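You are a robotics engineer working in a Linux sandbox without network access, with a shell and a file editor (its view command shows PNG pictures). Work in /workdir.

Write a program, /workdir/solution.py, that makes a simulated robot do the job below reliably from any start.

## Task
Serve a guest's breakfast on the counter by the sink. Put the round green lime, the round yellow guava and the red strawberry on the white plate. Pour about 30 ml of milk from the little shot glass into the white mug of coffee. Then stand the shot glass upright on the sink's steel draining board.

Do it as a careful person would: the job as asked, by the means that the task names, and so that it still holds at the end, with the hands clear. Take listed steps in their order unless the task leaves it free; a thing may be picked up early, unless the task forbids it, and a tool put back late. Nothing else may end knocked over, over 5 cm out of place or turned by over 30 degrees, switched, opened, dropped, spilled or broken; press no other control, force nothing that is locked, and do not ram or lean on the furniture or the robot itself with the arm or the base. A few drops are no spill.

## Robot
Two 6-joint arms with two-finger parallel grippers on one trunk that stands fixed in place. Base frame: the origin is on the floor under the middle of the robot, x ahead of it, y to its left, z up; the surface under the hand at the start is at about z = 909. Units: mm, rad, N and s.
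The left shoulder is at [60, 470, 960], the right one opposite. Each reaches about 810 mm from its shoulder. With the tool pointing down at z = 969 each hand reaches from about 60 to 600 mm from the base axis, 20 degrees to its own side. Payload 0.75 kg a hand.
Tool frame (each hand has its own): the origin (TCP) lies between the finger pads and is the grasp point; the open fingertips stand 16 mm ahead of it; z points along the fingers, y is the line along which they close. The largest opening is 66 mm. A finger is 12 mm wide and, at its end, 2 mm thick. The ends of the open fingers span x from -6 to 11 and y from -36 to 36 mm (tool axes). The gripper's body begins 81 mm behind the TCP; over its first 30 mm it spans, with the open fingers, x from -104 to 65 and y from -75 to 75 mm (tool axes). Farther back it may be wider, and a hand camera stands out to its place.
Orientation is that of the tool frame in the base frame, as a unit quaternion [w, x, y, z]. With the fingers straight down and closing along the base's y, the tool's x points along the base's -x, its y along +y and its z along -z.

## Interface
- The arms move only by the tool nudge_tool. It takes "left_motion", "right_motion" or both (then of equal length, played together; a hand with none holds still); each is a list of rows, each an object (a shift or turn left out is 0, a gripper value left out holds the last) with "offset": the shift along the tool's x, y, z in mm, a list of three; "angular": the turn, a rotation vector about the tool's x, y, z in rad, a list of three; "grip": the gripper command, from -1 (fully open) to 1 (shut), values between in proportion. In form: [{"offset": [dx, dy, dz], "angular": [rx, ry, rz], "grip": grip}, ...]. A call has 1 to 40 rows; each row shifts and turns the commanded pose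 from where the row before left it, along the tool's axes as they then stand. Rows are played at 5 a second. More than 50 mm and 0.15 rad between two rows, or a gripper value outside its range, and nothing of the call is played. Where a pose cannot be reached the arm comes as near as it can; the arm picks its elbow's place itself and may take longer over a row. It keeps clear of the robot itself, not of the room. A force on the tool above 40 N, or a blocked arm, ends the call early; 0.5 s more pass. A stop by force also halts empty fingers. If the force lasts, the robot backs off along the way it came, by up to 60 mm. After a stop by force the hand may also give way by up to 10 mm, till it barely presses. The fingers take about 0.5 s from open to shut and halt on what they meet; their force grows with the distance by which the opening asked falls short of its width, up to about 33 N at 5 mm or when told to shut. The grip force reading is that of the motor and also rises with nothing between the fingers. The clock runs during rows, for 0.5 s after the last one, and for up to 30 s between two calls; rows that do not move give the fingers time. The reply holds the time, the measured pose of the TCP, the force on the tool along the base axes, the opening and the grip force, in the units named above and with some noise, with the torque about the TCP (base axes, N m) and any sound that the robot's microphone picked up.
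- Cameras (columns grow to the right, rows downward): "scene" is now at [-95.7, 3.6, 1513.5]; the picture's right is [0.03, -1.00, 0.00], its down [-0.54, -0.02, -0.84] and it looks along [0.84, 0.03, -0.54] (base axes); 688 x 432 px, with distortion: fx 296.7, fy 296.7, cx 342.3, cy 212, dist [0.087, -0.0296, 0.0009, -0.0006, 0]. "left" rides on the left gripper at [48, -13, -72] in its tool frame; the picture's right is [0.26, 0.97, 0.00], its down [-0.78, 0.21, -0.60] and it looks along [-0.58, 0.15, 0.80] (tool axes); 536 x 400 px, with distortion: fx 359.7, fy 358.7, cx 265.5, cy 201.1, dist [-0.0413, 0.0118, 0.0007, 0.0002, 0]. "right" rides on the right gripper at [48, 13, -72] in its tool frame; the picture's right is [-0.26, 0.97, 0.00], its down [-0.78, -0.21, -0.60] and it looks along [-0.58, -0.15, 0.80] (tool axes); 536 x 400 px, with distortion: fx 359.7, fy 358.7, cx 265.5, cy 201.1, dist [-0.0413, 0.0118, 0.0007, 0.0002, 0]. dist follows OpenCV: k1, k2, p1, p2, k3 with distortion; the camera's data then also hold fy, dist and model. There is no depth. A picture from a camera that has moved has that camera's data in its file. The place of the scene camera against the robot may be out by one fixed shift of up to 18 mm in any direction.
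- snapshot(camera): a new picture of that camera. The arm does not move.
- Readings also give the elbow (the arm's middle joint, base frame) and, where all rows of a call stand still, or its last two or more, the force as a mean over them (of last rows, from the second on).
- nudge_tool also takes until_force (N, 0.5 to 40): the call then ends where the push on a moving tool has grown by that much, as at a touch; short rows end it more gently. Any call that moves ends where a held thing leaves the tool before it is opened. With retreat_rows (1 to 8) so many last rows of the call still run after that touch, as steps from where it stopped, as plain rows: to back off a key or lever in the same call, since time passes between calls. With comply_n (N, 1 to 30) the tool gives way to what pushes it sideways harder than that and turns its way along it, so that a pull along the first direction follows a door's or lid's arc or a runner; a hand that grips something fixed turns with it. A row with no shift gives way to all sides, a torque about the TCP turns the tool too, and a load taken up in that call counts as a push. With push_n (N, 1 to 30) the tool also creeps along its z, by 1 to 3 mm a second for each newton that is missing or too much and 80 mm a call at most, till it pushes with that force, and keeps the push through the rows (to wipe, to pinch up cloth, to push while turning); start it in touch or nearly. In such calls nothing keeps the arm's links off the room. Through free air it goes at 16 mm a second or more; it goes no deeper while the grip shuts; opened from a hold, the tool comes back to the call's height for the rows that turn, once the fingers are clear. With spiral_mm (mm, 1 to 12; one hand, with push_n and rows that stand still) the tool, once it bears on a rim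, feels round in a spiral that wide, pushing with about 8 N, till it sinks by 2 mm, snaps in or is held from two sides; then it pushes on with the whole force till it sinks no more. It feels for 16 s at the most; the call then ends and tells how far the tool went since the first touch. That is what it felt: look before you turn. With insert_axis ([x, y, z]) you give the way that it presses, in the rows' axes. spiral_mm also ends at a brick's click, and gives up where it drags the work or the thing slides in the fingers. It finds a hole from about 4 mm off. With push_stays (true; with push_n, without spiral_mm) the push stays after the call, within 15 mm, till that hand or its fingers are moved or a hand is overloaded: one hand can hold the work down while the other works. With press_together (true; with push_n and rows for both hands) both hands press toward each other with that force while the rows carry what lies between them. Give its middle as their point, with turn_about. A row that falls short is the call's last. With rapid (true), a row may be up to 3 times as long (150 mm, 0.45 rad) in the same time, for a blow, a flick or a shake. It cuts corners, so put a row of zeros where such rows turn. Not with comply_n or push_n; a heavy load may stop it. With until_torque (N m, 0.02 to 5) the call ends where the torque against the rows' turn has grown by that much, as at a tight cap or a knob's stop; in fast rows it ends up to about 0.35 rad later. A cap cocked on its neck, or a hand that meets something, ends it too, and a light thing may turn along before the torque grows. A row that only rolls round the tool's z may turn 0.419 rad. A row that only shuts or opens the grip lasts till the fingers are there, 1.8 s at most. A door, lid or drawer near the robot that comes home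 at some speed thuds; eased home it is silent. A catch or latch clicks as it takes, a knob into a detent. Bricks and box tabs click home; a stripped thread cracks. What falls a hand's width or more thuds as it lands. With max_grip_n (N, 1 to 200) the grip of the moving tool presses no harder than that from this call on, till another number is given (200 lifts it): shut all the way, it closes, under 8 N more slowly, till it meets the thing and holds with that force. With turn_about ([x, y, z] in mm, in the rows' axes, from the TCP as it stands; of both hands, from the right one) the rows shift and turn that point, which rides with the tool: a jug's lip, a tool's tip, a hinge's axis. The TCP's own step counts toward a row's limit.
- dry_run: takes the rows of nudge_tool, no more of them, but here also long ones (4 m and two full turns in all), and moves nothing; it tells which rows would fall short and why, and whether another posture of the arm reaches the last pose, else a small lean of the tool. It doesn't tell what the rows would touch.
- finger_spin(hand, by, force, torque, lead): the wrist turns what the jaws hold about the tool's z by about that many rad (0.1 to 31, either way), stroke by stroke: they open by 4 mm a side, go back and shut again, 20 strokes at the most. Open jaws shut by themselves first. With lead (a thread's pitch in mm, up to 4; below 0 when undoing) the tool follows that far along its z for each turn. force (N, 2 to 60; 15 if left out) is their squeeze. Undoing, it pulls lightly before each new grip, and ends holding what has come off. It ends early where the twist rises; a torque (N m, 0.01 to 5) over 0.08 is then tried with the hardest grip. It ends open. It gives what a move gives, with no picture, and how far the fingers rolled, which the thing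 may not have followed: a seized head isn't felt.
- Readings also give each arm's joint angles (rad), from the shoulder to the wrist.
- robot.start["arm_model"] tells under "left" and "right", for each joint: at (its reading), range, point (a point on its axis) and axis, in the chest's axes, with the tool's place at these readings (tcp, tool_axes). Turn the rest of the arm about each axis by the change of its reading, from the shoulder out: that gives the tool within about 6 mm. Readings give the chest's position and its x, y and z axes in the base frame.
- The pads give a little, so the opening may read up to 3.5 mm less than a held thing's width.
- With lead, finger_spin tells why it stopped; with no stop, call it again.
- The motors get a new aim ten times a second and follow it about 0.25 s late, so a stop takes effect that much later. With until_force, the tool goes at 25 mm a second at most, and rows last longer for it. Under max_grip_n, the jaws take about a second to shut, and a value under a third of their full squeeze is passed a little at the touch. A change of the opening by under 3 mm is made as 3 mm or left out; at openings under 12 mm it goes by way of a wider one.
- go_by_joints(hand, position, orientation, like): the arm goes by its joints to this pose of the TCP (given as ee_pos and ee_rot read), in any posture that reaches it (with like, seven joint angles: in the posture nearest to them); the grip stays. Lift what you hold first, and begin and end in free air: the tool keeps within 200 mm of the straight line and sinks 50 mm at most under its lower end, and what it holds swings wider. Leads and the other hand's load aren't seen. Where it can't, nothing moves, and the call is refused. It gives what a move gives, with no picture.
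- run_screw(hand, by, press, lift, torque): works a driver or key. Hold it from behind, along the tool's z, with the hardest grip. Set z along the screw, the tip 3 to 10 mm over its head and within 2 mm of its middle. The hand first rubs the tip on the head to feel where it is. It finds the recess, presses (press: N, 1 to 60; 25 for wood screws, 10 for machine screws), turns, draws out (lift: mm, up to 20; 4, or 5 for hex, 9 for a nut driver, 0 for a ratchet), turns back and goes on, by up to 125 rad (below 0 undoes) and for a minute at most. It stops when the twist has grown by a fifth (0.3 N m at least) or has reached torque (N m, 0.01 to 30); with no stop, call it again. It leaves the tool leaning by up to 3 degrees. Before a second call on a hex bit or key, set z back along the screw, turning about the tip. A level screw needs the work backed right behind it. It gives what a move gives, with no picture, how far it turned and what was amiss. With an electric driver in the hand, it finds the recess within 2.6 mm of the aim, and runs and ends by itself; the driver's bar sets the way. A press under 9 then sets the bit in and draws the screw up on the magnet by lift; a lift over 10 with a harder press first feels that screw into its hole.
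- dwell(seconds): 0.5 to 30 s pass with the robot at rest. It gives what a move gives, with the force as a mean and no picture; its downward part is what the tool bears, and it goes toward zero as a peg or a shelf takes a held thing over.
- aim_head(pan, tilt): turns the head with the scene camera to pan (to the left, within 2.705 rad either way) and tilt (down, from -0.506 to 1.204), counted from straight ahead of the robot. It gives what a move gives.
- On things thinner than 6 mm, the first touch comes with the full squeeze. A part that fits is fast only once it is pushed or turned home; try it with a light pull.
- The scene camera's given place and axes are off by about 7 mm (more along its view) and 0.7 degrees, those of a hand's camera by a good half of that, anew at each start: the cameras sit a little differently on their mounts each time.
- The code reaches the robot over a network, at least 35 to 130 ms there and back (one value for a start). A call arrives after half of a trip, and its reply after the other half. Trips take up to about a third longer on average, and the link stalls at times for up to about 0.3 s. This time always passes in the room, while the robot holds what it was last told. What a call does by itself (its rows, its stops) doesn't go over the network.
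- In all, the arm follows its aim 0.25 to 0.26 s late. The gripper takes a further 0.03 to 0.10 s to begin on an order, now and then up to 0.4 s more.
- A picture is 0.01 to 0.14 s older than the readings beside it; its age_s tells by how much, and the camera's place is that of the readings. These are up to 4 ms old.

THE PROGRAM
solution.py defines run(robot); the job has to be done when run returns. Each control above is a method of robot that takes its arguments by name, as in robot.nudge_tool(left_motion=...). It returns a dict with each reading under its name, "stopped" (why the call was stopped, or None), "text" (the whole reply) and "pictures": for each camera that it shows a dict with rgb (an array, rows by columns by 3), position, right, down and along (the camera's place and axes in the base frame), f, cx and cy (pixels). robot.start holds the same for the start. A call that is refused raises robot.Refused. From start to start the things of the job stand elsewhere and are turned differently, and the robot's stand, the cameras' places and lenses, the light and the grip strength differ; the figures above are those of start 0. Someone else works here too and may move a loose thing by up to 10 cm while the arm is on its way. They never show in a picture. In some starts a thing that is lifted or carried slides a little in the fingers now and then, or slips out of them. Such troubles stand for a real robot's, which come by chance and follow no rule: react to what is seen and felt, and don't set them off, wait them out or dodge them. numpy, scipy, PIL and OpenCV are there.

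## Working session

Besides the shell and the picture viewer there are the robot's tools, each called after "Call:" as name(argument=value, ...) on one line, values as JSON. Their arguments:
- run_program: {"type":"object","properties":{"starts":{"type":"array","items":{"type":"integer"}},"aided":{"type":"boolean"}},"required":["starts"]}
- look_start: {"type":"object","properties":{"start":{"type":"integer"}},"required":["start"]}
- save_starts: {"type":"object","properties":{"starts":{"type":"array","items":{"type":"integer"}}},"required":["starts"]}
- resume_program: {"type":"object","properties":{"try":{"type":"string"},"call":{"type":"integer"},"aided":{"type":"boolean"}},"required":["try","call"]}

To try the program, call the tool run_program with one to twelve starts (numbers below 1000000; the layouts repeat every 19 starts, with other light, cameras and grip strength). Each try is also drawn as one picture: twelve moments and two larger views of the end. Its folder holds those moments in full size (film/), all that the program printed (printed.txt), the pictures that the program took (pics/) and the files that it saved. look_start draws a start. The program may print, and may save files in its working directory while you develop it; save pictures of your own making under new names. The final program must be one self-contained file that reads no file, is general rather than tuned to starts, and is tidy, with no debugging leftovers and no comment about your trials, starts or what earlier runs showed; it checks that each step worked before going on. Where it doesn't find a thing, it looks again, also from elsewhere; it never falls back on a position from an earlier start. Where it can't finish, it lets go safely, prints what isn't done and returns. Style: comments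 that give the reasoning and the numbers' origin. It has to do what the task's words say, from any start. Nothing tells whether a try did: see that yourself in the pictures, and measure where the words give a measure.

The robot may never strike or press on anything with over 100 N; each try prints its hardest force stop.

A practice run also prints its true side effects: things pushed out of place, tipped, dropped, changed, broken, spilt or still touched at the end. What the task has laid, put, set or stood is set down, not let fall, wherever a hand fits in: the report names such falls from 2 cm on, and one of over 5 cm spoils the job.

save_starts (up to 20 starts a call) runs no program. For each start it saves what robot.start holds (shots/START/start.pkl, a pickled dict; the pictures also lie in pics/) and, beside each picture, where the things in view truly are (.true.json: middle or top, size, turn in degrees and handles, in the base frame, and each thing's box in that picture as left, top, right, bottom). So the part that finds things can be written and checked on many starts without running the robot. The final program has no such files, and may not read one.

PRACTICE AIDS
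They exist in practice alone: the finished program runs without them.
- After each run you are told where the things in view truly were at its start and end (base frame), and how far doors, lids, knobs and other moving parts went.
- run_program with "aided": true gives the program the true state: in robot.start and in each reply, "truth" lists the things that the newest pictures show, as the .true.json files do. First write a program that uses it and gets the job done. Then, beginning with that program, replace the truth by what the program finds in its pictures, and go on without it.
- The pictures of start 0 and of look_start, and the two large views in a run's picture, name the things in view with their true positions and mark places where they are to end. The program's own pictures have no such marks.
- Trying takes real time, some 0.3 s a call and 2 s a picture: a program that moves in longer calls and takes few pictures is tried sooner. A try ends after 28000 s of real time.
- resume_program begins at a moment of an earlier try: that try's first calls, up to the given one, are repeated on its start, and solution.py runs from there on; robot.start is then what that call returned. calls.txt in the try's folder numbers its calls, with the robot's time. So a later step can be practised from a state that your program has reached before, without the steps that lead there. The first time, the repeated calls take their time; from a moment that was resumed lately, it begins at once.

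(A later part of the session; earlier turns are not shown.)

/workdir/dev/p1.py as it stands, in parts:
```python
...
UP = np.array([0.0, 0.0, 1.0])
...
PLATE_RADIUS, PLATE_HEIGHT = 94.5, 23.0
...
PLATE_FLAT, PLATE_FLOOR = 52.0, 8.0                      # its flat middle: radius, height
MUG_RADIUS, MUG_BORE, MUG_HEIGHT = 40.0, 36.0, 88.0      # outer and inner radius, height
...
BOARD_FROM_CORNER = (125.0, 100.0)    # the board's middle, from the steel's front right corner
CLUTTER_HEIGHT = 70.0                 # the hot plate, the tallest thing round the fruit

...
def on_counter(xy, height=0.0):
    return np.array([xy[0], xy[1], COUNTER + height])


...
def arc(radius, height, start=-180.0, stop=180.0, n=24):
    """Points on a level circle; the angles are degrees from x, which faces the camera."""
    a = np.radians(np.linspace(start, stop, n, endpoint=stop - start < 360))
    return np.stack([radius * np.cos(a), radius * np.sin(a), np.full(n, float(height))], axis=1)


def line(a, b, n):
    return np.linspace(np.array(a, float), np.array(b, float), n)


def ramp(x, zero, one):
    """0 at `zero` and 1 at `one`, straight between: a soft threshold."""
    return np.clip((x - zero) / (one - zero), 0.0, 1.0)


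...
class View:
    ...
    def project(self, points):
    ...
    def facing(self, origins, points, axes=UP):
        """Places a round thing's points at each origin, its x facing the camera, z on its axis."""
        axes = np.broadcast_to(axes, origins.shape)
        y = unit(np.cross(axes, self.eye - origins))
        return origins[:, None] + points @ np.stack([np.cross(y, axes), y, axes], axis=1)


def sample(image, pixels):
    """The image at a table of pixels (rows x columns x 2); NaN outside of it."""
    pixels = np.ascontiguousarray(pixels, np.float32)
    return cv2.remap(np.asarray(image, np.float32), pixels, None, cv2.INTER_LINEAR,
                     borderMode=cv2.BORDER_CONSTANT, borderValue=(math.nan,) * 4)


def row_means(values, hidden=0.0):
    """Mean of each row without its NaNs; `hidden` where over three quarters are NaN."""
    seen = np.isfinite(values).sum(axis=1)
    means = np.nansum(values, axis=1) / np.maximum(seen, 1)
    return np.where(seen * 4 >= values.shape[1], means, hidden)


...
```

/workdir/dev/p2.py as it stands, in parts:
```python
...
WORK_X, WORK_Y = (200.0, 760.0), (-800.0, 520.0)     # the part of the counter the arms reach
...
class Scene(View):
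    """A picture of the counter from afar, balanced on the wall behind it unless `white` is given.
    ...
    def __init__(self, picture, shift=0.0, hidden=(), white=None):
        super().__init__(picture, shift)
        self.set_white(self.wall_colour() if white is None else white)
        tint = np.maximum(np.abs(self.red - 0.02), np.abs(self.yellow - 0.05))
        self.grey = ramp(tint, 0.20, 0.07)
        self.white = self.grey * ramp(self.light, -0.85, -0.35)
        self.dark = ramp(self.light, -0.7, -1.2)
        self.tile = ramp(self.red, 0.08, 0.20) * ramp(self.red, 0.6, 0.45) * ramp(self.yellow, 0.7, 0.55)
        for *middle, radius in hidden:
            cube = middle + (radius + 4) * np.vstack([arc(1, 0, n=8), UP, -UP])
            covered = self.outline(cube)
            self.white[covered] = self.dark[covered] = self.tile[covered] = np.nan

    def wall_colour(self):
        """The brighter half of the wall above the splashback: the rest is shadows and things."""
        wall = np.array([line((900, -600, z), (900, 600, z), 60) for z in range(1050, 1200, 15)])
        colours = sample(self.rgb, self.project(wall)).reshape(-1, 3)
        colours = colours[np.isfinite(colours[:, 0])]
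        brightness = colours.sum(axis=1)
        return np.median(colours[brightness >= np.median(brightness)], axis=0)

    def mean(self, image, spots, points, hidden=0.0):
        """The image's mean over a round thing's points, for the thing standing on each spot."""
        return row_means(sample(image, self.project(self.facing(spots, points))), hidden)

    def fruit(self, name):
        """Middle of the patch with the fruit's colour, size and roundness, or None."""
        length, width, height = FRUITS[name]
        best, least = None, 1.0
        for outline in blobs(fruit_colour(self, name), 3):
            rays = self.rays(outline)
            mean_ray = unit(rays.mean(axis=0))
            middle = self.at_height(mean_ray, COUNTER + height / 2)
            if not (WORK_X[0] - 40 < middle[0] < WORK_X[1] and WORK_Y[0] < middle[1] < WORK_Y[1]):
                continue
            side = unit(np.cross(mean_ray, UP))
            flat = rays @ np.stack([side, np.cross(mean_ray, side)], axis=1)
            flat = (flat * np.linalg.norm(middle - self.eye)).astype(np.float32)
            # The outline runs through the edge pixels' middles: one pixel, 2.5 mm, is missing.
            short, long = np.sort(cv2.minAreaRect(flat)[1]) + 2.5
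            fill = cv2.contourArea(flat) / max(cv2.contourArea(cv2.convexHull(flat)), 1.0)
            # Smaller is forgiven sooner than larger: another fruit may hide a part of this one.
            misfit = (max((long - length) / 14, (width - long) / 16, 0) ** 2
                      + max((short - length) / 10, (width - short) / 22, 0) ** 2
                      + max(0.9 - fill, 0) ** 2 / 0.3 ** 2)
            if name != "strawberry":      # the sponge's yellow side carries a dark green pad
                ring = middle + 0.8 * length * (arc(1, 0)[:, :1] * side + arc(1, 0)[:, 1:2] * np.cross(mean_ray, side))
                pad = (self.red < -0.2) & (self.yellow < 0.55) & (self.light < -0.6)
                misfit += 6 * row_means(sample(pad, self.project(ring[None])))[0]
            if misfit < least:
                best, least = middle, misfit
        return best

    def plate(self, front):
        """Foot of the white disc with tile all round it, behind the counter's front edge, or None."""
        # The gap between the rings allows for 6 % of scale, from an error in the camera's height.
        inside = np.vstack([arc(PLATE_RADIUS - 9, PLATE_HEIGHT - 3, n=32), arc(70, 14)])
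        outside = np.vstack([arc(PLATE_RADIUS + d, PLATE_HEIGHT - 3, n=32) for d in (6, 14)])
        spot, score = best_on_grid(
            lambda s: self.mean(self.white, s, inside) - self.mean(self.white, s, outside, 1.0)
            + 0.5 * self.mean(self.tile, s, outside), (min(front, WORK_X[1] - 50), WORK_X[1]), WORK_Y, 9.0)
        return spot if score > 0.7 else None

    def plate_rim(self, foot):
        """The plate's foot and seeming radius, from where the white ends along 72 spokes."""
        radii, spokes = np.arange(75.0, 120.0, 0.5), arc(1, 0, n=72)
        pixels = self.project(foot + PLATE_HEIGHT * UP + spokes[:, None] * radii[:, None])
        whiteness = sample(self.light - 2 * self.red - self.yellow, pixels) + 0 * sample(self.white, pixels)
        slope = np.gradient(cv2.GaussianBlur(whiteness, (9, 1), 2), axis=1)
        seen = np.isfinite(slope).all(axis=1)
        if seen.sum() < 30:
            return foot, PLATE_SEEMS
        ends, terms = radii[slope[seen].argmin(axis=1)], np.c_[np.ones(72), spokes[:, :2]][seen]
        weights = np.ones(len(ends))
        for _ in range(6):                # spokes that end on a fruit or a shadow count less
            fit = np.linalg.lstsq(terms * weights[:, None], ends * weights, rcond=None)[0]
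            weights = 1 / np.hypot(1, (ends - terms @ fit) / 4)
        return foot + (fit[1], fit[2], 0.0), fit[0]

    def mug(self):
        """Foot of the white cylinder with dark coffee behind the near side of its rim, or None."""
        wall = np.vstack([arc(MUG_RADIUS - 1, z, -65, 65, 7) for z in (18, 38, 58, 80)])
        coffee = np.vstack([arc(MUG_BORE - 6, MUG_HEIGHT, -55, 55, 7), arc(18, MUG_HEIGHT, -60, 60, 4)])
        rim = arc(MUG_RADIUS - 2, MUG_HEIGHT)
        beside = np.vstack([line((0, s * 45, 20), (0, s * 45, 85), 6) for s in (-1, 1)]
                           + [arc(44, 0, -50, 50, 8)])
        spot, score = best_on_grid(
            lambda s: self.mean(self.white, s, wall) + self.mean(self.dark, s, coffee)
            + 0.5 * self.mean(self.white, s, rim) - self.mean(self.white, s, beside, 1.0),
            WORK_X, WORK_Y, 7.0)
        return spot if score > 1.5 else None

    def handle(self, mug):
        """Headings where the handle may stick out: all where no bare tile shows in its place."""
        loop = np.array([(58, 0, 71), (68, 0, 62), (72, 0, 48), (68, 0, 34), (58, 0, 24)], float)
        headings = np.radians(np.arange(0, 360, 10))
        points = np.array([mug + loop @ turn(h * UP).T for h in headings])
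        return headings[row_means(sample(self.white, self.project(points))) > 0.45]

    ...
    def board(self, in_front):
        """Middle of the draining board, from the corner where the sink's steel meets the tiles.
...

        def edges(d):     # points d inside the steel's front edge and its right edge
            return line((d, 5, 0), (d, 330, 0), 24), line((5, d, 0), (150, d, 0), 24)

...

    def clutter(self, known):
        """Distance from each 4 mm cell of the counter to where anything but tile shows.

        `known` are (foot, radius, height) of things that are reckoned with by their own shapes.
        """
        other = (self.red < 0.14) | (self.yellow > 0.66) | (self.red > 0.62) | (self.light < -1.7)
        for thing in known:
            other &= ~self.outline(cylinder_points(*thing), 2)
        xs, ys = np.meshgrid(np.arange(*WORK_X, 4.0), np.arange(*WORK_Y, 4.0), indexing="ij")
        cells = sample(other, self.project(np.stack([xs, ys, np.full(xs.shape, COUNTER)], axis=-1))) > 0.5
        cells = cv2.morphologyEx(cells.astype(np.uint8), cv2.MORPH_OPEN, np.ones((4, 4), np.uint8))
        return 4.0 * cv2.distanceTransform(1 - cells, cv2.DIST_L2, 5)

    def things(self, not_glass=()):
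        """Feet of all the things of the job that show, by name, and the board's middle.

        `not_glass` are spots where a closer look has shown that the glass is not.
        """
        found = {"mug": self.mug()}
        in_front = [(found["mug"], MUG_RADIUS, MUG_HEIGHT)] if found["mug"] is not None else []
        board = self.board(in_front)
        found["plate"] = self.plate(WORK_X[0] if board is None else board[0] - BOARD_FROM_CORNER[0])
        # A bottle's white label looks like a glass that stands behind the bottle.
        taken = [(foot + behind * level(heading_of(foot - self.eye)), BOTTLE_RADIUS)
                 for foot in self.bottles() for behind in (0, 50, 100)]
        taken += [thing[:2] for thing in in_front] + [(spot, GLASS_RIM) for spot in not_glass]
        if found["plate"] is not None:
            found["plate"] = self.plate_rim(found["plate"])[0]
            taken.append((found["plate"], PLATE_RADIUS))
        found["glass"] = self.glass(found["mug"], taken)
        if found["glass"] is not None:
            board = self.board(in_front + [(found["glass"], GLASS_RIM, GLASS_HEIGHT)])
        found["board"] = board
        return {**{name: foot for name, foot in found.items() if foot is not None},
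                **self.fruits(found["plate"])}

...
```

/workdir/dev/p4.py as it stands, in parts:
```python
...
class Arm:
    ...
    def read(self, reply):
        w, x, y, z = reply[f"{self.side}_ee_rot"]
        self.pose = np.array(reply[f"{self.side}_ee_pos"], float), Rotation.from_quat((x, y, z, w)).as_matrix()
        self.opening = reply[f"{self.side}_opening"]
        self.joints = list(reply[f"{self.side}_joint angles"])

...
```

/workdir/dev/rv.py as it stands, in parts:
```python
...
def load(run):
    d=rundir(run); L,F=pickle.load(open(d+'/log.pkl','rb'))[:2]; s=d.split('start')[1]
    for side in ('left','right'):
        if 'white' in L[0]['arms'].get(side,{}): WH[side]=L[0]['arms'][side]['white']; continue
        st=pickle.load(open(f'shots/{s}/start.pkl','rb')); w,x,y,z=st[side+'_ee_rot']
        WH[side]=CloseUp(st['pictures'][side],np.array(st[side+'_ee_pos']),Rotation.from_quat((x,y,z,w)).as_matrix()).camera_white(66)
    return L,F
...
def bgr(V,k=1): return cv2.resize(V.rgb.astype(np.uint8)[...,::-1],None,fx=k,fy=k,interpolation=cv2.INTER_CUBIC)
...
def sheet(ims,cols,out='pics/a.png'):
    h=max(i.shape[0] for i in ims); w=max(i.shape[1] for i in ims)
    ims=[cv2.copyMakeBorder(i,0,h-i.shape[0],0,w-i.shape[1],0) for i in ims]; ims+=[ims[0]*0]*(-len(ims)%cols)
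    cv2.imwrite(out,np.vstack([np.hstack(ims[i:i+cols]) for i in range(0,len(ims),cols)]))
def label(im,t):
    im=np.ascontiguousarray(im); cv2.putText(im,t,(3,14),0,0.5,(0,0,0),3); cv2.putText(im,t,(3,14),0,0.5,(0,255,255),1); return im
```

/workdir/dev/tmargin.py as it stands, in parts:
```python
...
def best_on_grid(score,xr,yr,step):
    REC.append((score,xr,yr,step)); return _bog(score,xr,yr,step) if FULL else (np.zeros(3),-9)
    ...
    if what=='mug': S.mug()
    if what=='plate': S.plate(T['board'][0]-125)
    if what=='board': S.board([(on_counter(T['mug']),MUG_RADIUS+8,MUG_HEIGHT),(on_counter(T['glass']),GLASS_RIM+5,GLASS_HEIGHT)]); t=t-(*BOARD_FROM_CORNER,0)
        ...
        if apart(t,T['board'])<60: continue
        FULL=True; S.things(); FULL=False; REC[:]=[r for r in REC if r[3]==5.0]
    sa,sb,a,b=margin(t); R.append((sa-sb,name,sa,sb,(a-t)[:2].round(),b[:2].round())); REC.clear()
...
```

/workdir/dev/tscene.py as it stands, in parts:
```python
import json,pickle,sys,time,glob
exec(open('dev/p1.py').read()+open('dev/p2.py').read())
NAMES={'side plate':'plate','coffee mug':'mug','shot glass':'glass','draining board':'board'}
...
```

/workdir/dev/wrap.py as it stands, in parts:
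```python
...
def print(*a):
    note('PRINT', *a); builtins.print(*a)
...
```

```bash
cd /workdir && sed -n 341,700p dev/p5.py
```

```text
    def poured(self):
        return self.full - self.left

    def serve(self):
        """Picks, pours and stands the glass, going on from where it is after each trouble."""
        for tries_left in range(self.TRIES, 0, -1):
            try:
                if tries_left < self.TRIES:
                    self.recover()
                if self.foot is None:
                    self.pick()
                if tries_left > 2:    # the last tries are kept for standing the glass, poured or not
                    self.pour()
                self.stand(self.choose_spot())
                self.stands = True
                if self.poured() > self.WANTED - 2 * self.CLOSE_ENOUGH or tries_left <= 3:
                    return
                print("Taking the glass again: standing, it shows that too little is poured.")
            except Trouble as trouble:
                print(f"Trying again with the glass: {trouble}.")
        self.loose = True
        self.recover()

    def recover(self):
        """Rights the glass if the hand still has it, and sets a loose one down for a new grip."""
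        arm = self.arm
        if self.foot is not None:
            foot = arm.goal[0] + arm.goal[1] @ self.foot
            if self.holds():
                height = self.HOVER if self.tipping else foot[2] - COUNTER + self.height_error + 10
                arm.move(self.upright(foot, height, heading_of(arm.goal[1][:, 2])), swing=0.149)
                self.tipping = False
                arm.regain()
                if self.loose:
                    self.stand(self.picked_at)
                return
            self.foot, self.let_go_at = None, on_counter(foot)
            arm.move(shifted(arm.goal, 30 * UP), step=12.0)       # opening here could brush its rim
        arm.release()
        arm.move(self.drawn_back(arm.goal, 50), step=12.0)
        arm.regain()

    # Picking it up

    def grasp(self, foot, heading):
        hand = tool_axes(heading, self.PITCH)
        return foot + self.GRIP_HEIGHT * UP - hand @ self.ON_PADS, hand

    @staticmethod
    def drawn_back(pose, by):
        """The hand comes and goes on a slope of 30 degrees, which keeps the whole glass in view."""
        return shifted(pose, by * (0.5 * UP - 0.87 * level(heading_of(pose[1][:, 2]))))

    def choose_heading(self, foot):
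        """The heading, as straight out from the shoulder as may be, that leaves the hand 25 mm of room."""
        def cost(swing):
            pose = self.grasp(foot, self.arm.heading_to(foot) + swing)
            poses = [self.drawn_back(pose, by) for by in range(0, 126, 25)]
            gap = self.room.gaps(hand_balls(WIDEST), poses, ["glass"], False).min()
            return (8 * abs(swing) + max(25 - gap, 0)
                    + 300 * strain(self.arm.side, poses + [shifted(pose, 110 * UP)]))
        return self.arm.heading_to(foot) + min(np.radians(range(-80, 81, 10)), key=cost)

    def filled(self):
        """The height up to which there is surely milk, for telling the glass from other things."""
        return 22.0 if self.begun else 50.0

    def sight(self, foot, spread):
        """Measures the standing glass, within about `spread` of this foot: its foot, axis and level."""
        view = self.arm.look()
        seen, axis, fit = view.glass(foot, UP, (spread, spread, 4.0, 0.06, 0.06), self.filled())
        if fit < self.FIT or apart(seen, foot) > 3 * spread:
            raise Trouble("it is not where it was")
        return seen, axis, view.milk_level(seen, axis)

    def find(self):
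        """Brings the hand before the glass, with the fingertips still above its rim."""
        room, lookout = self.room, self.lookout
        if self.let_go_at is not None:
            room.at["glass"], self.let_go_at = self.let_go_at, None
        else:
            lookout.survey("mug", "glass", "board")
        unseen = [name for name in ("mug", "glass", "board") if name not in room.at]
        if unseen:
            lookout.not_glass.clear()
            raise Trouble(f"the {unseen[0]} does not show")
        foot = room.at["glass"]
        lookout.not_glass = [*lookout.not_glass[-1:], foot]       # till the hand's camera has seen it
        heading = self.choose_heading(foot)
        room.travel(self.arm, self.drawn_back(self.grasp(foot, heading), 125), step=45.0)
        foot = self.sight(foot, 14.0)[0]
        lookout.not_glass.clear()
        return foot, heading

    def pick(self):
        arm, room = self.arm, self.room
        foot, heading = self.find()
        arm.move(self.drawn_back(self.grasp(foot, heading), 50), step=15.0)
        foot, _, height = self.sight(foot, 7.0)
        heights = [height]
        for _ in range(3):
            arm.move(self.grasp(foot, heading), step=10.0)
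            arm.settle()
            foot, axis, height = self.sight(foot, 4.0)
            heights.append(height)
            if np.linalg.norm(self.grasp(foot, heading)[0] - arm.pose[0]) < 4.0:
                break
        heights = [height for height in heights if height is not None]
        if not heights:
            raise Trouble("the milk's level does not show")
        self.note_level(np.median(heights))
        self.lookout.trust_anew()     # this hand's own error counts for half from here on
        self.lookout.measured("glass", foot)
        self.picked_at = room.at.pop("glass")
        arm.grip(0.0, self.GRIP)
        self.note_hold(foot, axis)
        self.foot_as_taken, self.loose, self.stands = self.foot, False, False
        self.check_hold(0.0)          # the closing fingers have centred it
        # While it stands on the counter its true pose is known, and with it what the hand is off by.
        self.plumb_error = (UP - arm.pose[1] @ self.axis) @ arm.pose[1]
        self.height_error = COUNTER - (arm.pose[0] + arm.pose[1] @ self.foot)[2]
        arm.move(shifted(arm.goal, 25 * UP), step=self.GENTLY)
        self.check_hold()

    def holds(self):
        return 27 < self.arm.opening < 42     # 33 to 40 mm of glass, less what the pads give

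    def note_hold(self, foot, axis):
        tcp, hand = self.arm.pose
        self.foot, self.axis = (foot - tcp) @ hand, axis @ hand
        self.arm.load = np.array([(*(self.foot + h * self.axis), GLASS_RIM) for h in (17, 40, 63)])

    def check_hold(self, noise=4.0):
        """Measures how the glass sits in the fingers, and notes a change of more than `noise` mm.

        Returns the milk's level, or None. The glass counts as loose when its foot has slid or swung
        by over a centimetre, or when it is not made out; from the third such doubt on, the feel of
        the fingers has to do.
        """
        arm = self.arm
        if not self.holds():
            raise Trouble(f"the fingers are {arm.opening:.0f} mm apart")
        view, (tcp, hand) = arm.look(), arm.pose
        was = tcp + hand @ self.foot, hand @ self.axis
        foot, axis, fit = view.glass(*was, self.FIRM, self.filled())
        if fit < self.FIT + 0.07:
            other = view.glass(*was, self.SLID, self.filled())
            foot, axis, fit = other if other[2] > fit + 0.04 else (foot, axis, fit)
        if fit < self.FIT:
            self.doubts += 1
            self.loose |= self.doubts < 3
        elif np.linalg.norm(foot - was[0]) > noise:
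            self.note_hold(foot, axis)
            self.loose |= np.linalg.norm(self.foot - self.foot_as_taken) > 11
        return view.milk_level(foot, axis) if fit > self.FIT else None

    def error_shown(self, height):
        """By how much the last pour's tilt was less than meant, if it has left this level."""
        return self.last_tilt - tilt_that_keeps(milk_up_to(height))

    def note_level(self, height):
        self.left = milk_up_to(height)
        if not self.begun:
            self.full = self.left
        if self.last_tilt is not None:
            self.tilt_error = float(np.clip(self.error_shown(height), -0.1, 0.17))
        self.unread, self.last_tilt = False, None

    # Pouring

    def upright(self, spot, height, heading):
        """The pose that holds the glass plumb with its foot this high above the spot."""
        hand = tool_axes(heading, self.PITCH)
        hand = turn(np.cross(hand @ unit(self.axis + self.plumb_error), UP)) @ hand
        return on_counter(spot, height - self.height_error) - hand @ self.foot, hand

    def tilted(self, style, tilt, gap=18.0):
        """The pose that holds the glass at this tilt with its lip over the mug, `gap` clear of the rim.

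        The style is the hand's heading, the sense in which its wrist rolls, and by how much it nods
        first. The roll does most of the work, as that joint alone turns briskly with the lip at rest.
        """
        heading, sense, nod = style
        mug = self.room.at["mug"]
        hand = self.upright(mug, 0.0, heading)[1]
        # What the hand is off by lies partly before the roll joint and partly behind it: half each.
        axis = unit(self.axis + self.plumb_error / 2)
        plumb = hand @ axis
        nod = min(np.clip(nod, -tilt, tilt), math.radians(88) - tilt)     # the roll must be able to finish
        hand = turn(nod * np.cross(UP, level(heading))) @ hand

        def beyond(roll):
            return math.cos(tilt) - plumb @ hand @ turn((0, 0, sense * roll)) @ axis
        if beyond(0.0) < 0:
            hand = hand @ turn((0, 0, sense * (brentq(beyond, 0.0, 2.8) if beyond(2.8) > 0 else 2.8)))
        up = turn(np.cross(plumb, UP)) @ hand @ axis
        way = level(heading_of(up) if tilt > 0.01 else heading)
        # The lip goes past the mug's middle, since the first milk runs back along the steep wall.
        past = float(np.interp(math.degrees(tilt), (45, 70), (14.0, 5.0)))
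        cos, sin = math.cos(tilt), max(math.sin(tilt), 0.01)
        # Either the foot is over the rim, or it hangs outside and the wall must clear the rim.
        height = min(GLASS_HEIGHT * cos + gap, ((MUG_RADIUS + past) * cos + gap) / sin)
        lip = on_counter(mug, MUG_HEIGHT + height - self.height_error) + past * way
        middle = lip - GLASS_RIM * (cos * way - sin * UP) - GLASS_HEIGHT / 2 * up
        return middle - hand @ (self.foot + GLASS_HEIGHT / 2 * self.axis), hand

    def choose_style(self):
        """The style that the arm reaches with ease and that keeps 35 mm from the bottles."""
        arm, mug = self.arm, self.room.at["mug"]

        def cost(style):
            heading, sense, nod = style
            poses = [self.tilted(style, tilt) for tilt in np.radians((0, 15, 30, 50, 65, 80))]
            gap = self.room.gaps(arm.balls(), poses, ["mug"], False).min()
            return (15 * abs(heading - arm.heading_to(mug)) + 3 * (sense < 0) - 20 * nod
                    + max(35 - gap, 0) + 300 * strain(arm.side, poses))
        return min(((arm.heading_to(mug) + swing, sense, nod) for swing in np.radians(range(-30, 31, 10))
                    for sense in (1, -1) for nod in np.radians((5, -5, -15))), key=cost)

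    def over_mug(self):
        return self.upright(self.room.at["mug"], self.HOVER, self.style[0])

    def hover(self):
        """Brings the glass upright over the mug, and sees that the mug is still under it."""
        arm, room = self.arm, self.room
        for _ in range(4):
            if not self.loose:
                self.style = self.style or self.choose_style()
                room.travel(arm, self.over_mug(), room=15.0, step=self.GENTLY)
                arm.settle(4.0)
                self.check_hold()
            if self.loose:
                raise Trouble("it does not sit in the fingers as it was taken")
            mug = self.lookout.past(arm).mug()
            if mug is not None and apart(mug, room.at["mug"]) < 10:
                return
            if mug is None:           # out of the way of a clear look
                aside = self.upright(room.at["board"], self.HOVER, arm.heading_to(room.at["board"]))
                room.travel(arm, aside, room=15.0, step=self.GENTLY)
                mug = self.lookout.past(arm).mug()
            if mug is None:
                break
            room.at["mug"], self.style = mug, None
        raise Trouble("the mug is not where it was")

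    def tip(self, tilt):
        """Tips the glass and rights it, nearly as fast as rows may turn: a slow stream clings."""
        arm, tilts = self.arm, np.linspace(0.0, tilt, 30)
        self.tipping = self.begun = self.unread = True
        arm.move(*evenly([self.tilted(self.style, t) for t in tilts], 0.135), swing=0.149)
        arm.wait(0.8)                 # the stream runs dry
        self.last_tilt = tilt
        back = evenly([self.tilted(self.style, t, gap=22.0) for t in tilts[::-1]], 0.135)
        arm.move(*back[1:], self.over_mug(), swing=0.149)
        self.tipping = False
        arm.wait(1.0)                 # the milk comes to rest

    def pour(self):
        """Pours by tilt, which sets what stays in the glass, and reads the level after each pour.

        The tilt may be 2 degrees off, or 2.5 ml, and too much cannot be taken back, so the first pour
        aims a little short. What it leaves tells the tilt's error, and the next makes up the rest.
        """
        for pours in range(5):
            if self.unread:
                height = self.check_hold()
                # A level that is 5 degrees' worth from what the tilt lets expect is probably misread.
                if (height is None or self.last_tilt is None
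                        or abs(self.error_shown(height) - self.tilt_error) > math.radians(5)):
                    self.loose = True             # set down and taken anew, it is read from two places
                    raise Trouble("the milk's level is in doubt")
                self.note_level(height)
            if self.poured() > self.WANTED - self.CLOSE_ENOUGH or pours == 4:
                return
            self.hover()
            short = 1.5 if self.poured() < 10 else 0.0
            self.tip(tilt_that_keeps(self.full - self.WANTED + short) + self.tilt_error)

    # Standing it

    def choose_spot(self):
        """The board's middle, or up to 40 mm from it where a neighbour stands too near."""
        def cost(spot):
            pose = self.grasp(spot, self.choose_heading(spot))
            gap = self.room.gaps(np.vstack([hand_balls(WIDEST), self.arm.load]), [pose], clutter=False)[0]
            return max(30 - gap, 0) + apart(spot, self.room.at["board"]) / 4
        return min((self.room.at["board"] + (x, y, 0) for x in (0, -40, 40) for y in (0, -25, 25)), key=cost)

    def stand(self, spot):
        arm, room = self.arm, self.room
        heading = self.choose_heading(spot)
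        room.travel(arm, self.upright(spot, 45.0, heading), step=2 * self.GENTLY)
        self.check_hold()
        height = 32 if self.loose else 12         # a loose glass may hang lower than it seems
        arm.move(self.upright(spot, height, heading), step=self.GENTLY)
        # The force reading drowns in friction, but the soft arm stays behind when the foot touches.
        behind = arm.pose[0][2] - arm.goal[0][2]
        for _ in range(height // 3 + 5):
            arm.move(shifted(arm.goal, -3 * UP))
            if arm.pose[0][2] - arm.goal[0][2] > behind + 4:
                break
        foot = arm.pose[0] + arm.pose[1] @ self.foot
        arm.release(arm.opening + 8)  # a little first: the glass settles between the fingers
        self.foot, self.let_go_at, room.at["glass"] = None, on_counter(foot), on_counter(foot)
        arm.grip(WIDEST)
        arm.move(self.drawn_back(arm.goal, 80), step=12.0)
        height = self.sight(foot, 7.0)[2]
        if height is not None and not self.unread:
            self.note_level(height)


# ---------------------------------------------------------------------------------------------

def run(robot):
    room = Room()
    left, right = Arm(robot, "left"), Arm(robot, "right")
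    lookout = Lookout(robot, room, left, right)
    fruit, milk = FruitServer(right, room, lookout), MilkServer(left, room, lookout)
    # The second round of the fruit parks both hands and sees that the plate is still as it should be.
    for step in (fruit.serve, milk.serve, fruit.serve):
        try:
            step()
        except Trouble as trouble:
            print(f"Giving up a step: {trouble}.")
    not_done = [f"the {name} is not seen on the plate" for name in fruit.missing()]
    if abs(milk.poured() - milk.WANTED) > 2 * milk.CLOSE_ENOUGH:
        not_done.append(f"{milk.poured():.0f} ml of milk are poured, not {milk.WANTED:.0f}")
    if not milk.stands:
        not_done.append("the glass is not seen standing on the draining board")
    if not_done:
        print("Not done: " + "; ".join(not_done) + ".")
    else:
        print(f"Breakfast is served, with {milk.poured():.0f} ml of milk in the coffee.")
```

```bash
cd /workdir && cat > dev/vset.py <<'E'
exec(open('dev/rv.py').read())
D={d[0]:d for d in pickle.load(open('sceneset.pkl','rb'))}
if len(sys.argv)<2: print(list(D)); sys.exit()
ims=[]
for n in sys.argv[1:]:
    k=[x for x in D if x==n or x.startswith(n+':')][0]
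    S=Scene(D[k][1],0.,D[k][3]); ims.append(label(bgr(S,1.4),k))
sheet(ims,2)
E
python3 dev/vset.py; python3 dev/vset.py 21.36 s150 21.24 s131
```

```text
['s0', 's1', 's2', 's3', 's4', 's5', 's6', 's7', 's8', 's9', 's10', 's11', 's12', 's13', 's14', 's15', 's16', 's17', 's18', 's24', 's36', 's114', 's115', 's116', 's117', 's118', 's119', 's120', 's121', 's122', 's123', 's124', 's125', 's126', 's127', 's128', 's129', 's130', 's131', 's132', 's133', 's134', 's135', 's136', 's137', 's138', 's139', 's140', 's141', 's142', 's143', 's144', 's145', 's146', 's147', 's148', 's149', 's150', 's151', 's152', 's153', 's154', 's155', 's156', 's157', 's158', 's159', 's160', 's161', 's162', 's163', 's164', 's165', 's166', 's167', 's168', 's169', 's170', '7.2:4p', '7.3:4p', '7.4:4p', '7.9:4p', '8.5:4p', '8.5:17r', '8.5:25p', '8.5:35r', '8.5:43p', '8.5:53r', '8.5:61p', '8.6:4p', '8.6:14r', '8.6:27p', '8.6:37r', '8.6:45p', '8.6:62r', '8.6:70p', '8.6:91l', '8.6:126p', '8.7:3p', '8.7:17r', '8.7:28p', '8.7:38r', '8.7:48p', '8.7:64r', '8.7:72p', '8.7:86l', '8.7:113p', '8.8:4p', '8.8:19r', '8.8:28p', '8.8:43r', '8.8:51p', '8.8:66r', '8.8:79p', '8.8:102l', '8.8:134p', '12.29:3p', '12.29:16r', '12.29:24p', '12.29:39r', '12.29:51p', '12.29:65r', '12.29:76p', '12.29:93l', '12.29:124p', '12.30:4p', '12.30:17r', '12.30:25p', '12.30:38r', '12.30:51p', '12.30:64r', '12.30:72p', '12.30:88l', '12.30:120p', '12.31:4p', '12.31:14r', '12.31:27p', '12.31:37r', '12.31:50p', '12.31:60r', '12.31:68p', '12.31:88l', '12.31:119p', '12.34:4p', '12.34:14r', '12.34:26p', '12.34:36r', '12.34:49p', '12.34:59r', '12.34:67p', '12.34:83l', '12.34:105p', '21.24:4p', '21.24:16r', '21.24:24p', '21.24:34r', '21.24:42p', '21.24:52r', '21.24:60p', '21.24:96l', '21.24:117p', '21.32:3p', '21.32:16r', '21.32:27p', '21.32:42r', '21.32:51p',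 '21.32:65r', '21.32:77p', '21.32:98l', '21.32:119p', '21.33:3p', '21.33:18r', '21.33:26p', '21.33:40r', '21.33:48p', '21.33:63r', '21.33:76p', '21.33:93l', '21.33:113p', '21.35:3p', '21.35:25r', '21.35:38p', '21.35:56r', '21.35:69p', '21.35:86r', '21.35:94p', '21.35:116l', '21.35:145p', '21.36:3p', '21.36:16r', '21.36:26p', '21.36:41p', '21.36:53r', '21.36:61p', '21.36:74r', '21.36:83p', '21.37:4p', '21.37:19r', '21.37:27p', '21.37:37r', '21.37:45p', '21.37:55r', '21.37:63p', '21.37:79l', '21.37:112p']
```

View /workdir/pics/a.png

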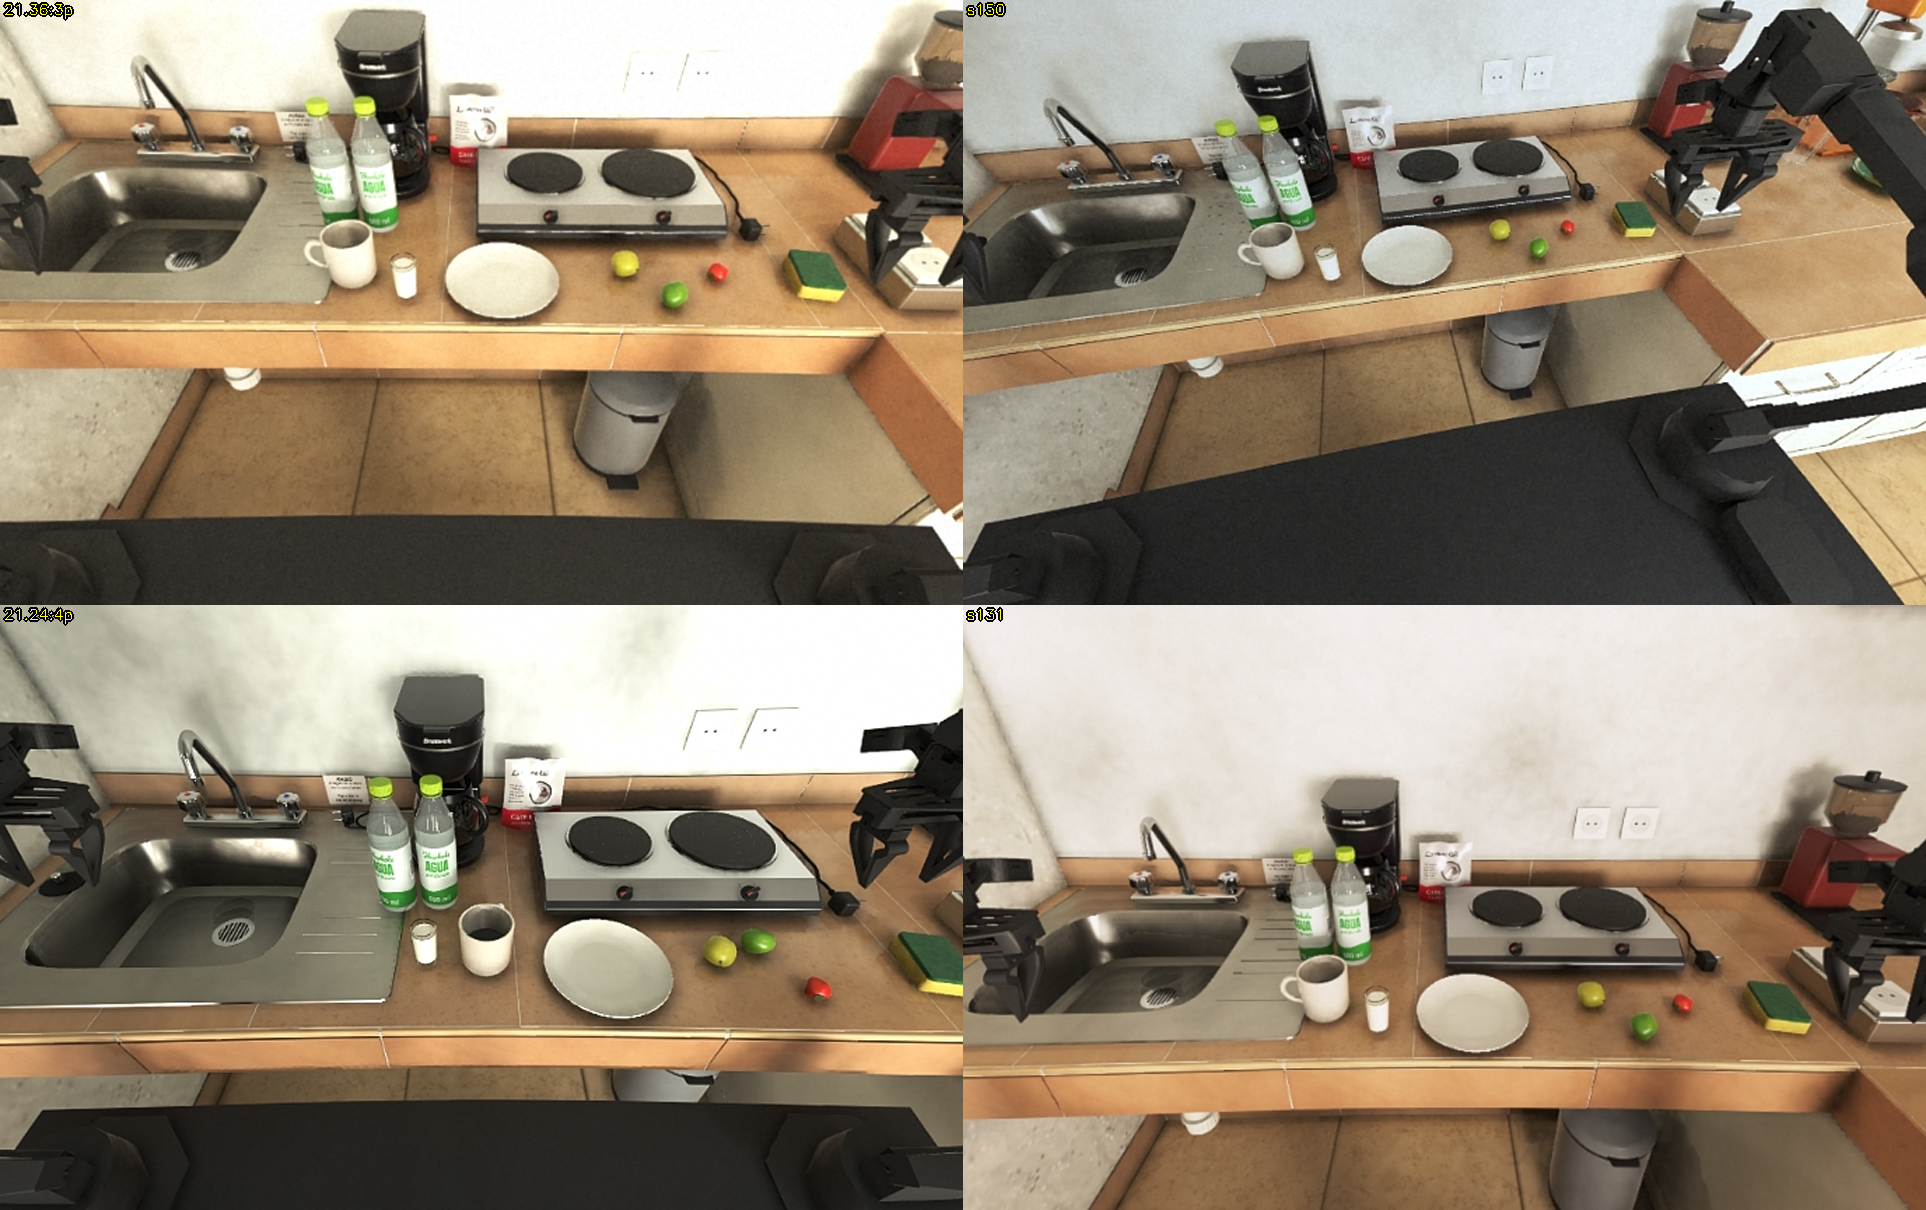

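```bash
cd /workdir && cat > dev/vortho.py <<'E'
exec(open('dev/rv.py').read())
D=[d for d in pickle.load(open('sceneset.pkl','rb')) if d[0][-1] not in 'lr']
xs,ys=np.meshgrid(np.arange(400,-200,-1.),np.arange(600,-500,-1.),indexing='ij')
G=np.stack([xs,ys,0*xs],-1); A=[];B=[]
print(np.percentile([d[2]['board_yaw'] for d in D if 'board_yaw' in d[2]] or [0],[0,50,100]))
for n,P,T,h in D[:78:2]:
    S=Scene(P); c=on_counter(T['board'])
    # remove the camera's error by the plate
    p=S.plate_rim(on_counter(T['plate']))[0]; c=c+(p-on_counter(T['plate']))
    px=S.project(c+G); A.append(sample(np.dstack([S.light+S.red,S.light,S.light-S.yellow]),px))
A=np.array(A); M=np.nanmedian(A,0); im=np.clip(np.nan_to_num(np.exp(M))*240,0,255).astype(np.uint8)[...,::-1].copy()
for x in range(-200,400,50): cv2.line(im,(0,400-x),(12,400-x),(0,0,255)); cv2.putText(im,str(x),(14,404-x),0,.4,(0,0,255))
for y in range(-500,600,50): cv2.line(im,(600-y,588),(600-y,600),(0,0,255)); cv2.putText(im,str(y),(590-y,584),0,.4,(0,0,255))
cv2.rectangle(im,(530,300),(670,500),(255,0,0))
cv2.imwrite('pics/a.png',im)
for x in (-100,-50,0,50,100,150): print(x,[ '%d:%.1f'%(y,M[400-x,600-y,1]) for y in range(40,200,15)])
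E
python3 dev/vortho.py 2>&1 | grep -v Warn
```

```text
[-90. -90. -90.]
-100 ['40:-0.6', '55:-0.6', '70:-0.6', '85:-0.6', '100:-0.6', '115:-0.6', '130:-0.6', '145:-0.6', '160:-0.7', '175:-0.7', '190:-0.7']
-50 ['40:-0.6', '55:-0.6', '70:-0.7', '85:-0.7', '100:-0.7', '115:-0.7', '130:-0.7', '145:-0.7', '160:-0.7', '175:-0.8', '190:-0.8']
0 ['40:-0.6', '55:-0.6', '70:-0.7', '85:-0.7', '100:-0.7', '115:-0.9', '130:-1.1', '145:-0.9', '160:-0.9', '175:-1.0', '190:-1.0']
50 ['40:-0.6', '55:-0.6', '70:-0.7', '85:-0.7', '100:-0.7', '115:-1.4', '130:-1.4', '145:-1.3', '160:-1.2', '175:-1.4', '190:-1.5']
100 ['40:-0.6', '55:-0.6', '70:-0.6', '85:-0.7', '100:-0.7', '115:-1.3', '130:-1.4', '145:-1.4', '160:-1.3', '175:-1.4', '190:-1.5']
150 ['40:-0.6', '55:-0.6', '70:-0.7', '85:-0.7', '100:-0.7', '115:-1.6', '130:-1.7', '145:-1.7', '160:-1.7', '175:-1.8', '190:-1.8']
```

View /workdir/pics/a.png

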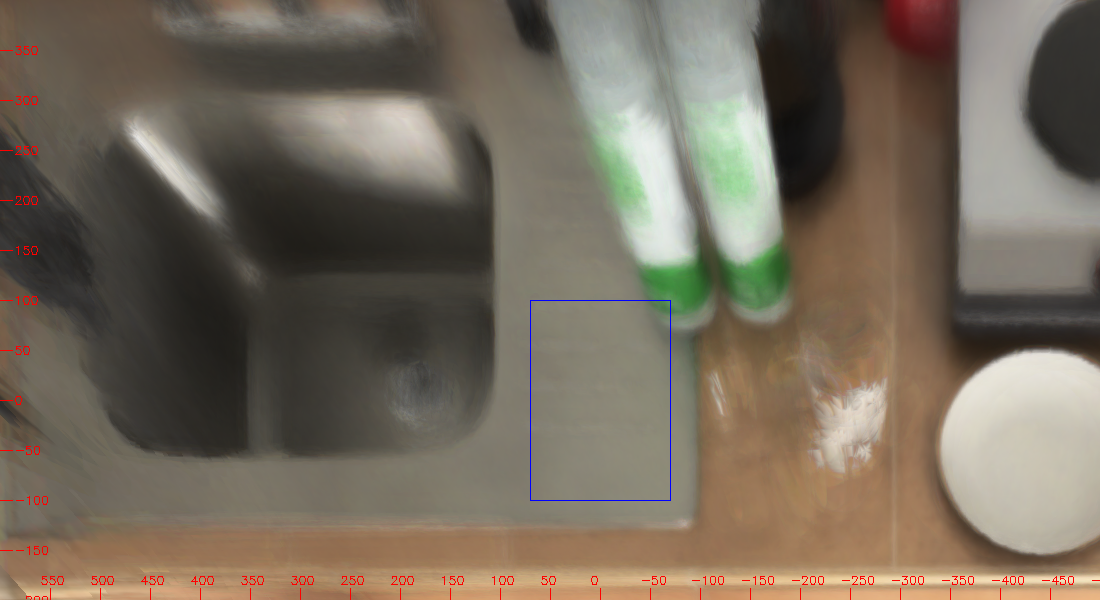

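```bash
cd /workdir && mkdir -p dev_old3 && cp dev/p*.py dev_old3/ && python3 - <<'E'
s=open('dev/p2.py').read()
def rep(a,b,new):
    global s
    i=s.index(a); j=s.index(b,i); s=s[:i]+new+s[j:]
rep("        tint = np.maximum(","    def wall_colour",'''        tint = np.maximum(np.abs(self.red - 0.02), np.abs(self.yellow - 0.05))
        self.grey = ramp(tint, 0.20, 0.07)
        self.white = self.grey * ramp(self.light, -0.85, -0.35)
        self.pale = self.light - 2.5 * tint       # china about -0.3, steel -0.8, tile -1.2
        self.fruity = ramp(tint, 0.45, 0.65)
        self.tile = ramp(self.red, 0.08, 0.20) * ramp(self.red, 0.6, 0.45) * ramp(self.yellow, 0.7, 0.55)
        for *middle, radius in hidden:
            covered = self.outline(middle + (radius + 4) * np.vstack([arc(1, 0, n=8), UP, -UP]))
            self.white[covered] = self.pale[covered] = self.tile[covered] = np.nan

''')
rep("    def mean(self, image","    def fruit(self",'''    def on(self, image, spots, points):
        """The image at a round thing's points (columns), for the thing standing on each spot (rows)."""
        return sample(image, self.project(self.facing(spots, points)))

    def mean(self, image, spots, points, hidden=0.0):
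        return row_means(self.on(image, spots, points), hidden)

    def paler(self, spots, points, than):
        """0 to 1 for each pair of points: is the first clearly the paler? Exposure cancels out."""
        return ramp(self.on(self.pale, spots, points) - self.on(self.pale, spots, than), 0.1, 0.4)

''')
rep("    def plate(self, front)","    def plate_rim",'''    def plate(self, area=(WORK_X, WORK_Y)):
        """Foot of the pale disc, bare or with fruit on it, that ends at its rim all round, or None."""
        # The gap between the rings allows for 6 % of scale, from an error in the camera's height.
        inside, outside = [arc(PLATE_RADIUS + d, PLATE_HEIGHT - 3, n=32) for d in (-8, 9)]
        floor = np.vstack([arc(70, 14, n=16), arc(35, PLATE_FLOOR, n=8)])
        china = np.maximum(ramp(self.pale, -1.2, -0.8), self.fruity)

        def score(spots):
            rim = self.paler(spots, inside, outside) * self.on(self.grey, spots, inside)
            return row_means(rim) * self.mean(china, spots, floor)
        spot, value = best_on_grid(score, *area, 8.0)
        return spot if value > 0.55 else None

''')
rep("    def mug(self)","    def handle",'''    def mug(self, area=(WORK_X, WORK_Y)):
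        """Foot of the pale cylinder whose rim goes round a darker inside, or None.

        From afar the coffee is hidden by the near wall; the shade in the mug shows even then.
        """
        wall = np.vstack([arc(MUG_RADIUS - 1, z, -60, 60, 6) for z in (25, 50, 75)])
        near_wall, near_bore = arc(MUG_RADIUS, MUG_HEIGHT - 10, -60, 60, 8), arc(24, MUG_HEIGHT, -60, 60, 8)
        rim, bore = arc(MUG_RADIUS - 2, MUG_HEIGHT, 70, 290, 12), arc(25, MUG_HEIGHT, 70, 290, 12)
        inside, outside = [np.vstack([line((0, s * r, 20), (0, s * r, 80), 5) for s in (1, -1)]
                                     + [arc(r_foot, z, -50, 50, 6)])
                           for r, r_foot, z in ((32, MUG_RADIUS, 16), (47, 46, 0))]

        def score(spots):
            mouth = row_means(self.paler(spots, near_wall, near_bore), 0.5)
            ring = row_means(self.paler(spots, rim, bore), 0.5)
            outline = row_means(self.paler(spots, inside, outside), 0.5)
            plain = self.mean(self.grey, spots, wall) * (1 - self.mean(self.fruity * ramp(self.light, -2, -1.3), spots, np.vstack([near_bore, bore])))
            return plain * np.cbrt(mouth * ring * outline)
        spot, value = best_on_grid(score, *area, 5.0)
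        return spot if value > 0.55 else None

''')
rep("        def edges(d):","    def clutter",'''        def edges(d):     # points d inside the steel's front edge, its right edge and the basin's
            return (line((d, 5, 0), (d, 330, 0), 24), line((5, d, 0), (170, d, 0), 24),
                    line((150, BASIN_FROM_CORNER + d, 0), (350, BASIN_FROM_CORNER + d, 0), 16))

        def score(spots):
            front, right, basin = [
                sample(image, self.project(spots[:, None] + outer)) - sample(image, self.project(spots[:, None] + inner))
                for image, outer, inner in zip((tile, tile, self.pale), edges(-6.0), edges(6.0))]
            return row_means(front) * (row_means(right, 0.3) + row_means(ramp(basin, 0.1, 0.4))) / 2
        corner, value = best_on_grid(score, WORK_X, (-100.0, WORK_Y[1]), 6.0)
        return corner + (*BOARD_FROM_CORNER, 0.0) if value > 0.35 else None

''')
s=s.replace('''self.plate(WORK_X[0] if board is None else board[0] - BOARD_FROM_CORNER[0])''','self.plate()')
open('dev/p2.py','w').write(s)
s=open('dev/p1.py').read()
s=s.replace("CLUTTER_HEIGHT =","BASIN_FROM_CORNER = 205.0             # the basin's right edge, from the steel's\nCLUTTER_HEIGHT =",1)
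open('dev/p1.py','w').write(s)
s=open('dev/tmargin.py').read()
s=s.replace("S.plate(T['board'][0]-125)","S.plate()").replace("if r[3]==5.0]","if r[3]==5.0 and r[2][0]==-350]")
open('dev/tmargin.py','w').write(s)
E
(time python3 dev/tmargin.py mug) > /tmp/m1 2>&1 & python3 dev/tmargin.py plate; python3 dev/tmargin.py board; wait; cat /tmp/m1
```

```text
-0.30 8.7:64r true 0.12 false 0.42 [-12. -21.] at [662. 339.]
-0.10 21.36:74r true 0.33 false 0.44 [-7. 24.] at [ 543. -800.]
-0.01 21.36:83p true 0.53 false 0.53 [-0. 29.] at [ 743. -244.]
0.02 21.36:61p true 0.54 false 0.52 [-0. 18.] at [ 743. -242.]
0.05 21.33:63r true 0.74 false 0.69 [-8. 10.] at [752. -98.]
0.05 12.29:65r true 0.46 false 0.40 [2. 3.] at [733. 240.]
0.06 21.35:94p true 0.52 false 0.45 [14.  1.] at [ 760. -280.]
0.07 21.24:117p true 0.58 false 0.52 [9. 4.] at [ 543. -384.]
0.07 8.6:62r true 0.83 false 0.76 [-9. 14.] at [ 644. -350.]
0.07 21.24:60p true 0.58 false 0.51 [9. 4.] at [ 543. -384.]
parked 151 true pct [0.52 0.54 0.62 0.99] 21.35:94p false pct [0.53 0.61 0.69 0.84] s13 err [8.9 1.6] [11.6  9.8]
hand 42 true pct [0.12 0.29 0.56 0.83] 8.7:64r false pct [0.43 0.57 0.7  0.76] 8.6:62r err [2.8 7.1] [10.9  9. ]
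0.22 21.33:48p true 0.94 false 0.71 [-6. 12.] at [420. 249.]
0.23 21.33:113p true 0.94 false 0.71 [-6. 12.] at [420. 249.]
0.23 21.33:76p true 0.94 false 0.70 [-6. 12.] at [420. 249.]
0.24 21.33:26p true 0.94 false 0.70 [-6. 12.] at [420. 249.]
0.30 21.33:3p true 0.96 false 0.66 [-5. 12.] at [420. 249.]
0.30 8.7:28p true 0.65 false 0.34 [24.  3.] at [357. 477.]
0.31 8.7:3p true 0.65 false 0.34 [24.  3.] at [358. 477.]
0.32 8.7:48p true 0.65 false 0.33 [24.  2.] at [357. 477.]
0.32 8.7:72p true 0.65 false 0.33 [24.  3.] at [358. 477.]
0.34 s123 true 0.65 false 0.31 [14.  2.] at [350. 441.]
parked 151 true pct [0.6  0.62 0.73 0.96] s150 false pct [0.29 0.34 0.7  0.71] 21.33:48p err [7.1 5.9] [9.2 8.8]
0.03 s159 true 0.95 false 0.92 [ 3. -7.] at [ 489. -787.]
0.03 8.7:86l true 0.93 false 0.90 [24. -7.] at [597. 181.]
0.04 12.30:88l true 0.83 false 0.79 [-6.  5.] at [733. 511.]
0.05 s117 true 0.84 false 0.80 [ 1. -3.] at [ 440. -779.]
0.06 12.31:68p true 0.76 false 0.70 [17. 14.] at [664. 413.]
0.07 12.31:4p true 0.77 false 0.70 [17. 14.] at [664. 420.]
0.08 12.31:50p true 0.77 false 0.69 [17. 15.] at [664. 420.]
0.08 12.31:27p true 0.77 false 0.69 [17. 14.] at [664. 421.]
0.08 12.31:119p true 0.77 false 0.69 [16. 15.] at [664. 418.]
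0.09 s136 true 0.86 false 0.77 [-20.   3.] at [ 433. -759.]
parked 151 true pct [0.73 0.74 0.78 0.87] 8.7:28p false pct [0.65 0.72 0.77 0.92] s159 err [9.3 4. ] [10.9  8.3]
hand 12 true pct [0.78 0.78 0.8  0.89] 21.24:96l false pct [0.63 0.78 0.88 0.9 ] 8.7:86l err [9.  4.2] [9.4 5.4]

real	0m36.794s
user	0m35.169s
sys	0m0.729s
```

```bash
cd /workdir && cat > dev/vcrop.py <<'E'
exec(open('dev/rv.py').read())
D={d[0]:d for d in pickle.load(open('sceneset.pkl','rb'))}
what=sys.argv[1]; ims=[]; R={'plate':60}.get(what,36); k=240/R/2*1.0
for n in sys.argv[2:]:
    n,_,xy=n.partition('@'); d=D[n]; S=Scene(d[1],0.,d[3]); t=on_counter(d[2][what] if not xy else tuple(map(float,xy.split(','))),10 if what=='plate' else 44)
    u=S.project(t); cut=lambda im:cv2.resize(cv2.getRectSubPix(im,(2*R,2*R),tuple(map(float,u))),(240,240),interpolation=cv2.INTER_CUBIC)
    g=lambda a,lo,hi:cv2.cvtColor((np.nan_to_num(ramp(a,lo,hi))*255).astype(np.uint8),cv2.COLOR_GRAY2BGR)
    ims.append(np.vstack([label(cut(bgr(S)),n),cut(g(S.pale,-2,0.2)),cut(g(S.grey,0,1)),cut(g(S.tile,0,1))]))
sheet(ims,8)
E
python3 dev/vcrop.py plate 8.7:64r 21.36:74r 21.36:83p 21.35:94p 21.24:117p 12.29:65r s13 8.6:62r
```

```text
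(no output)
```

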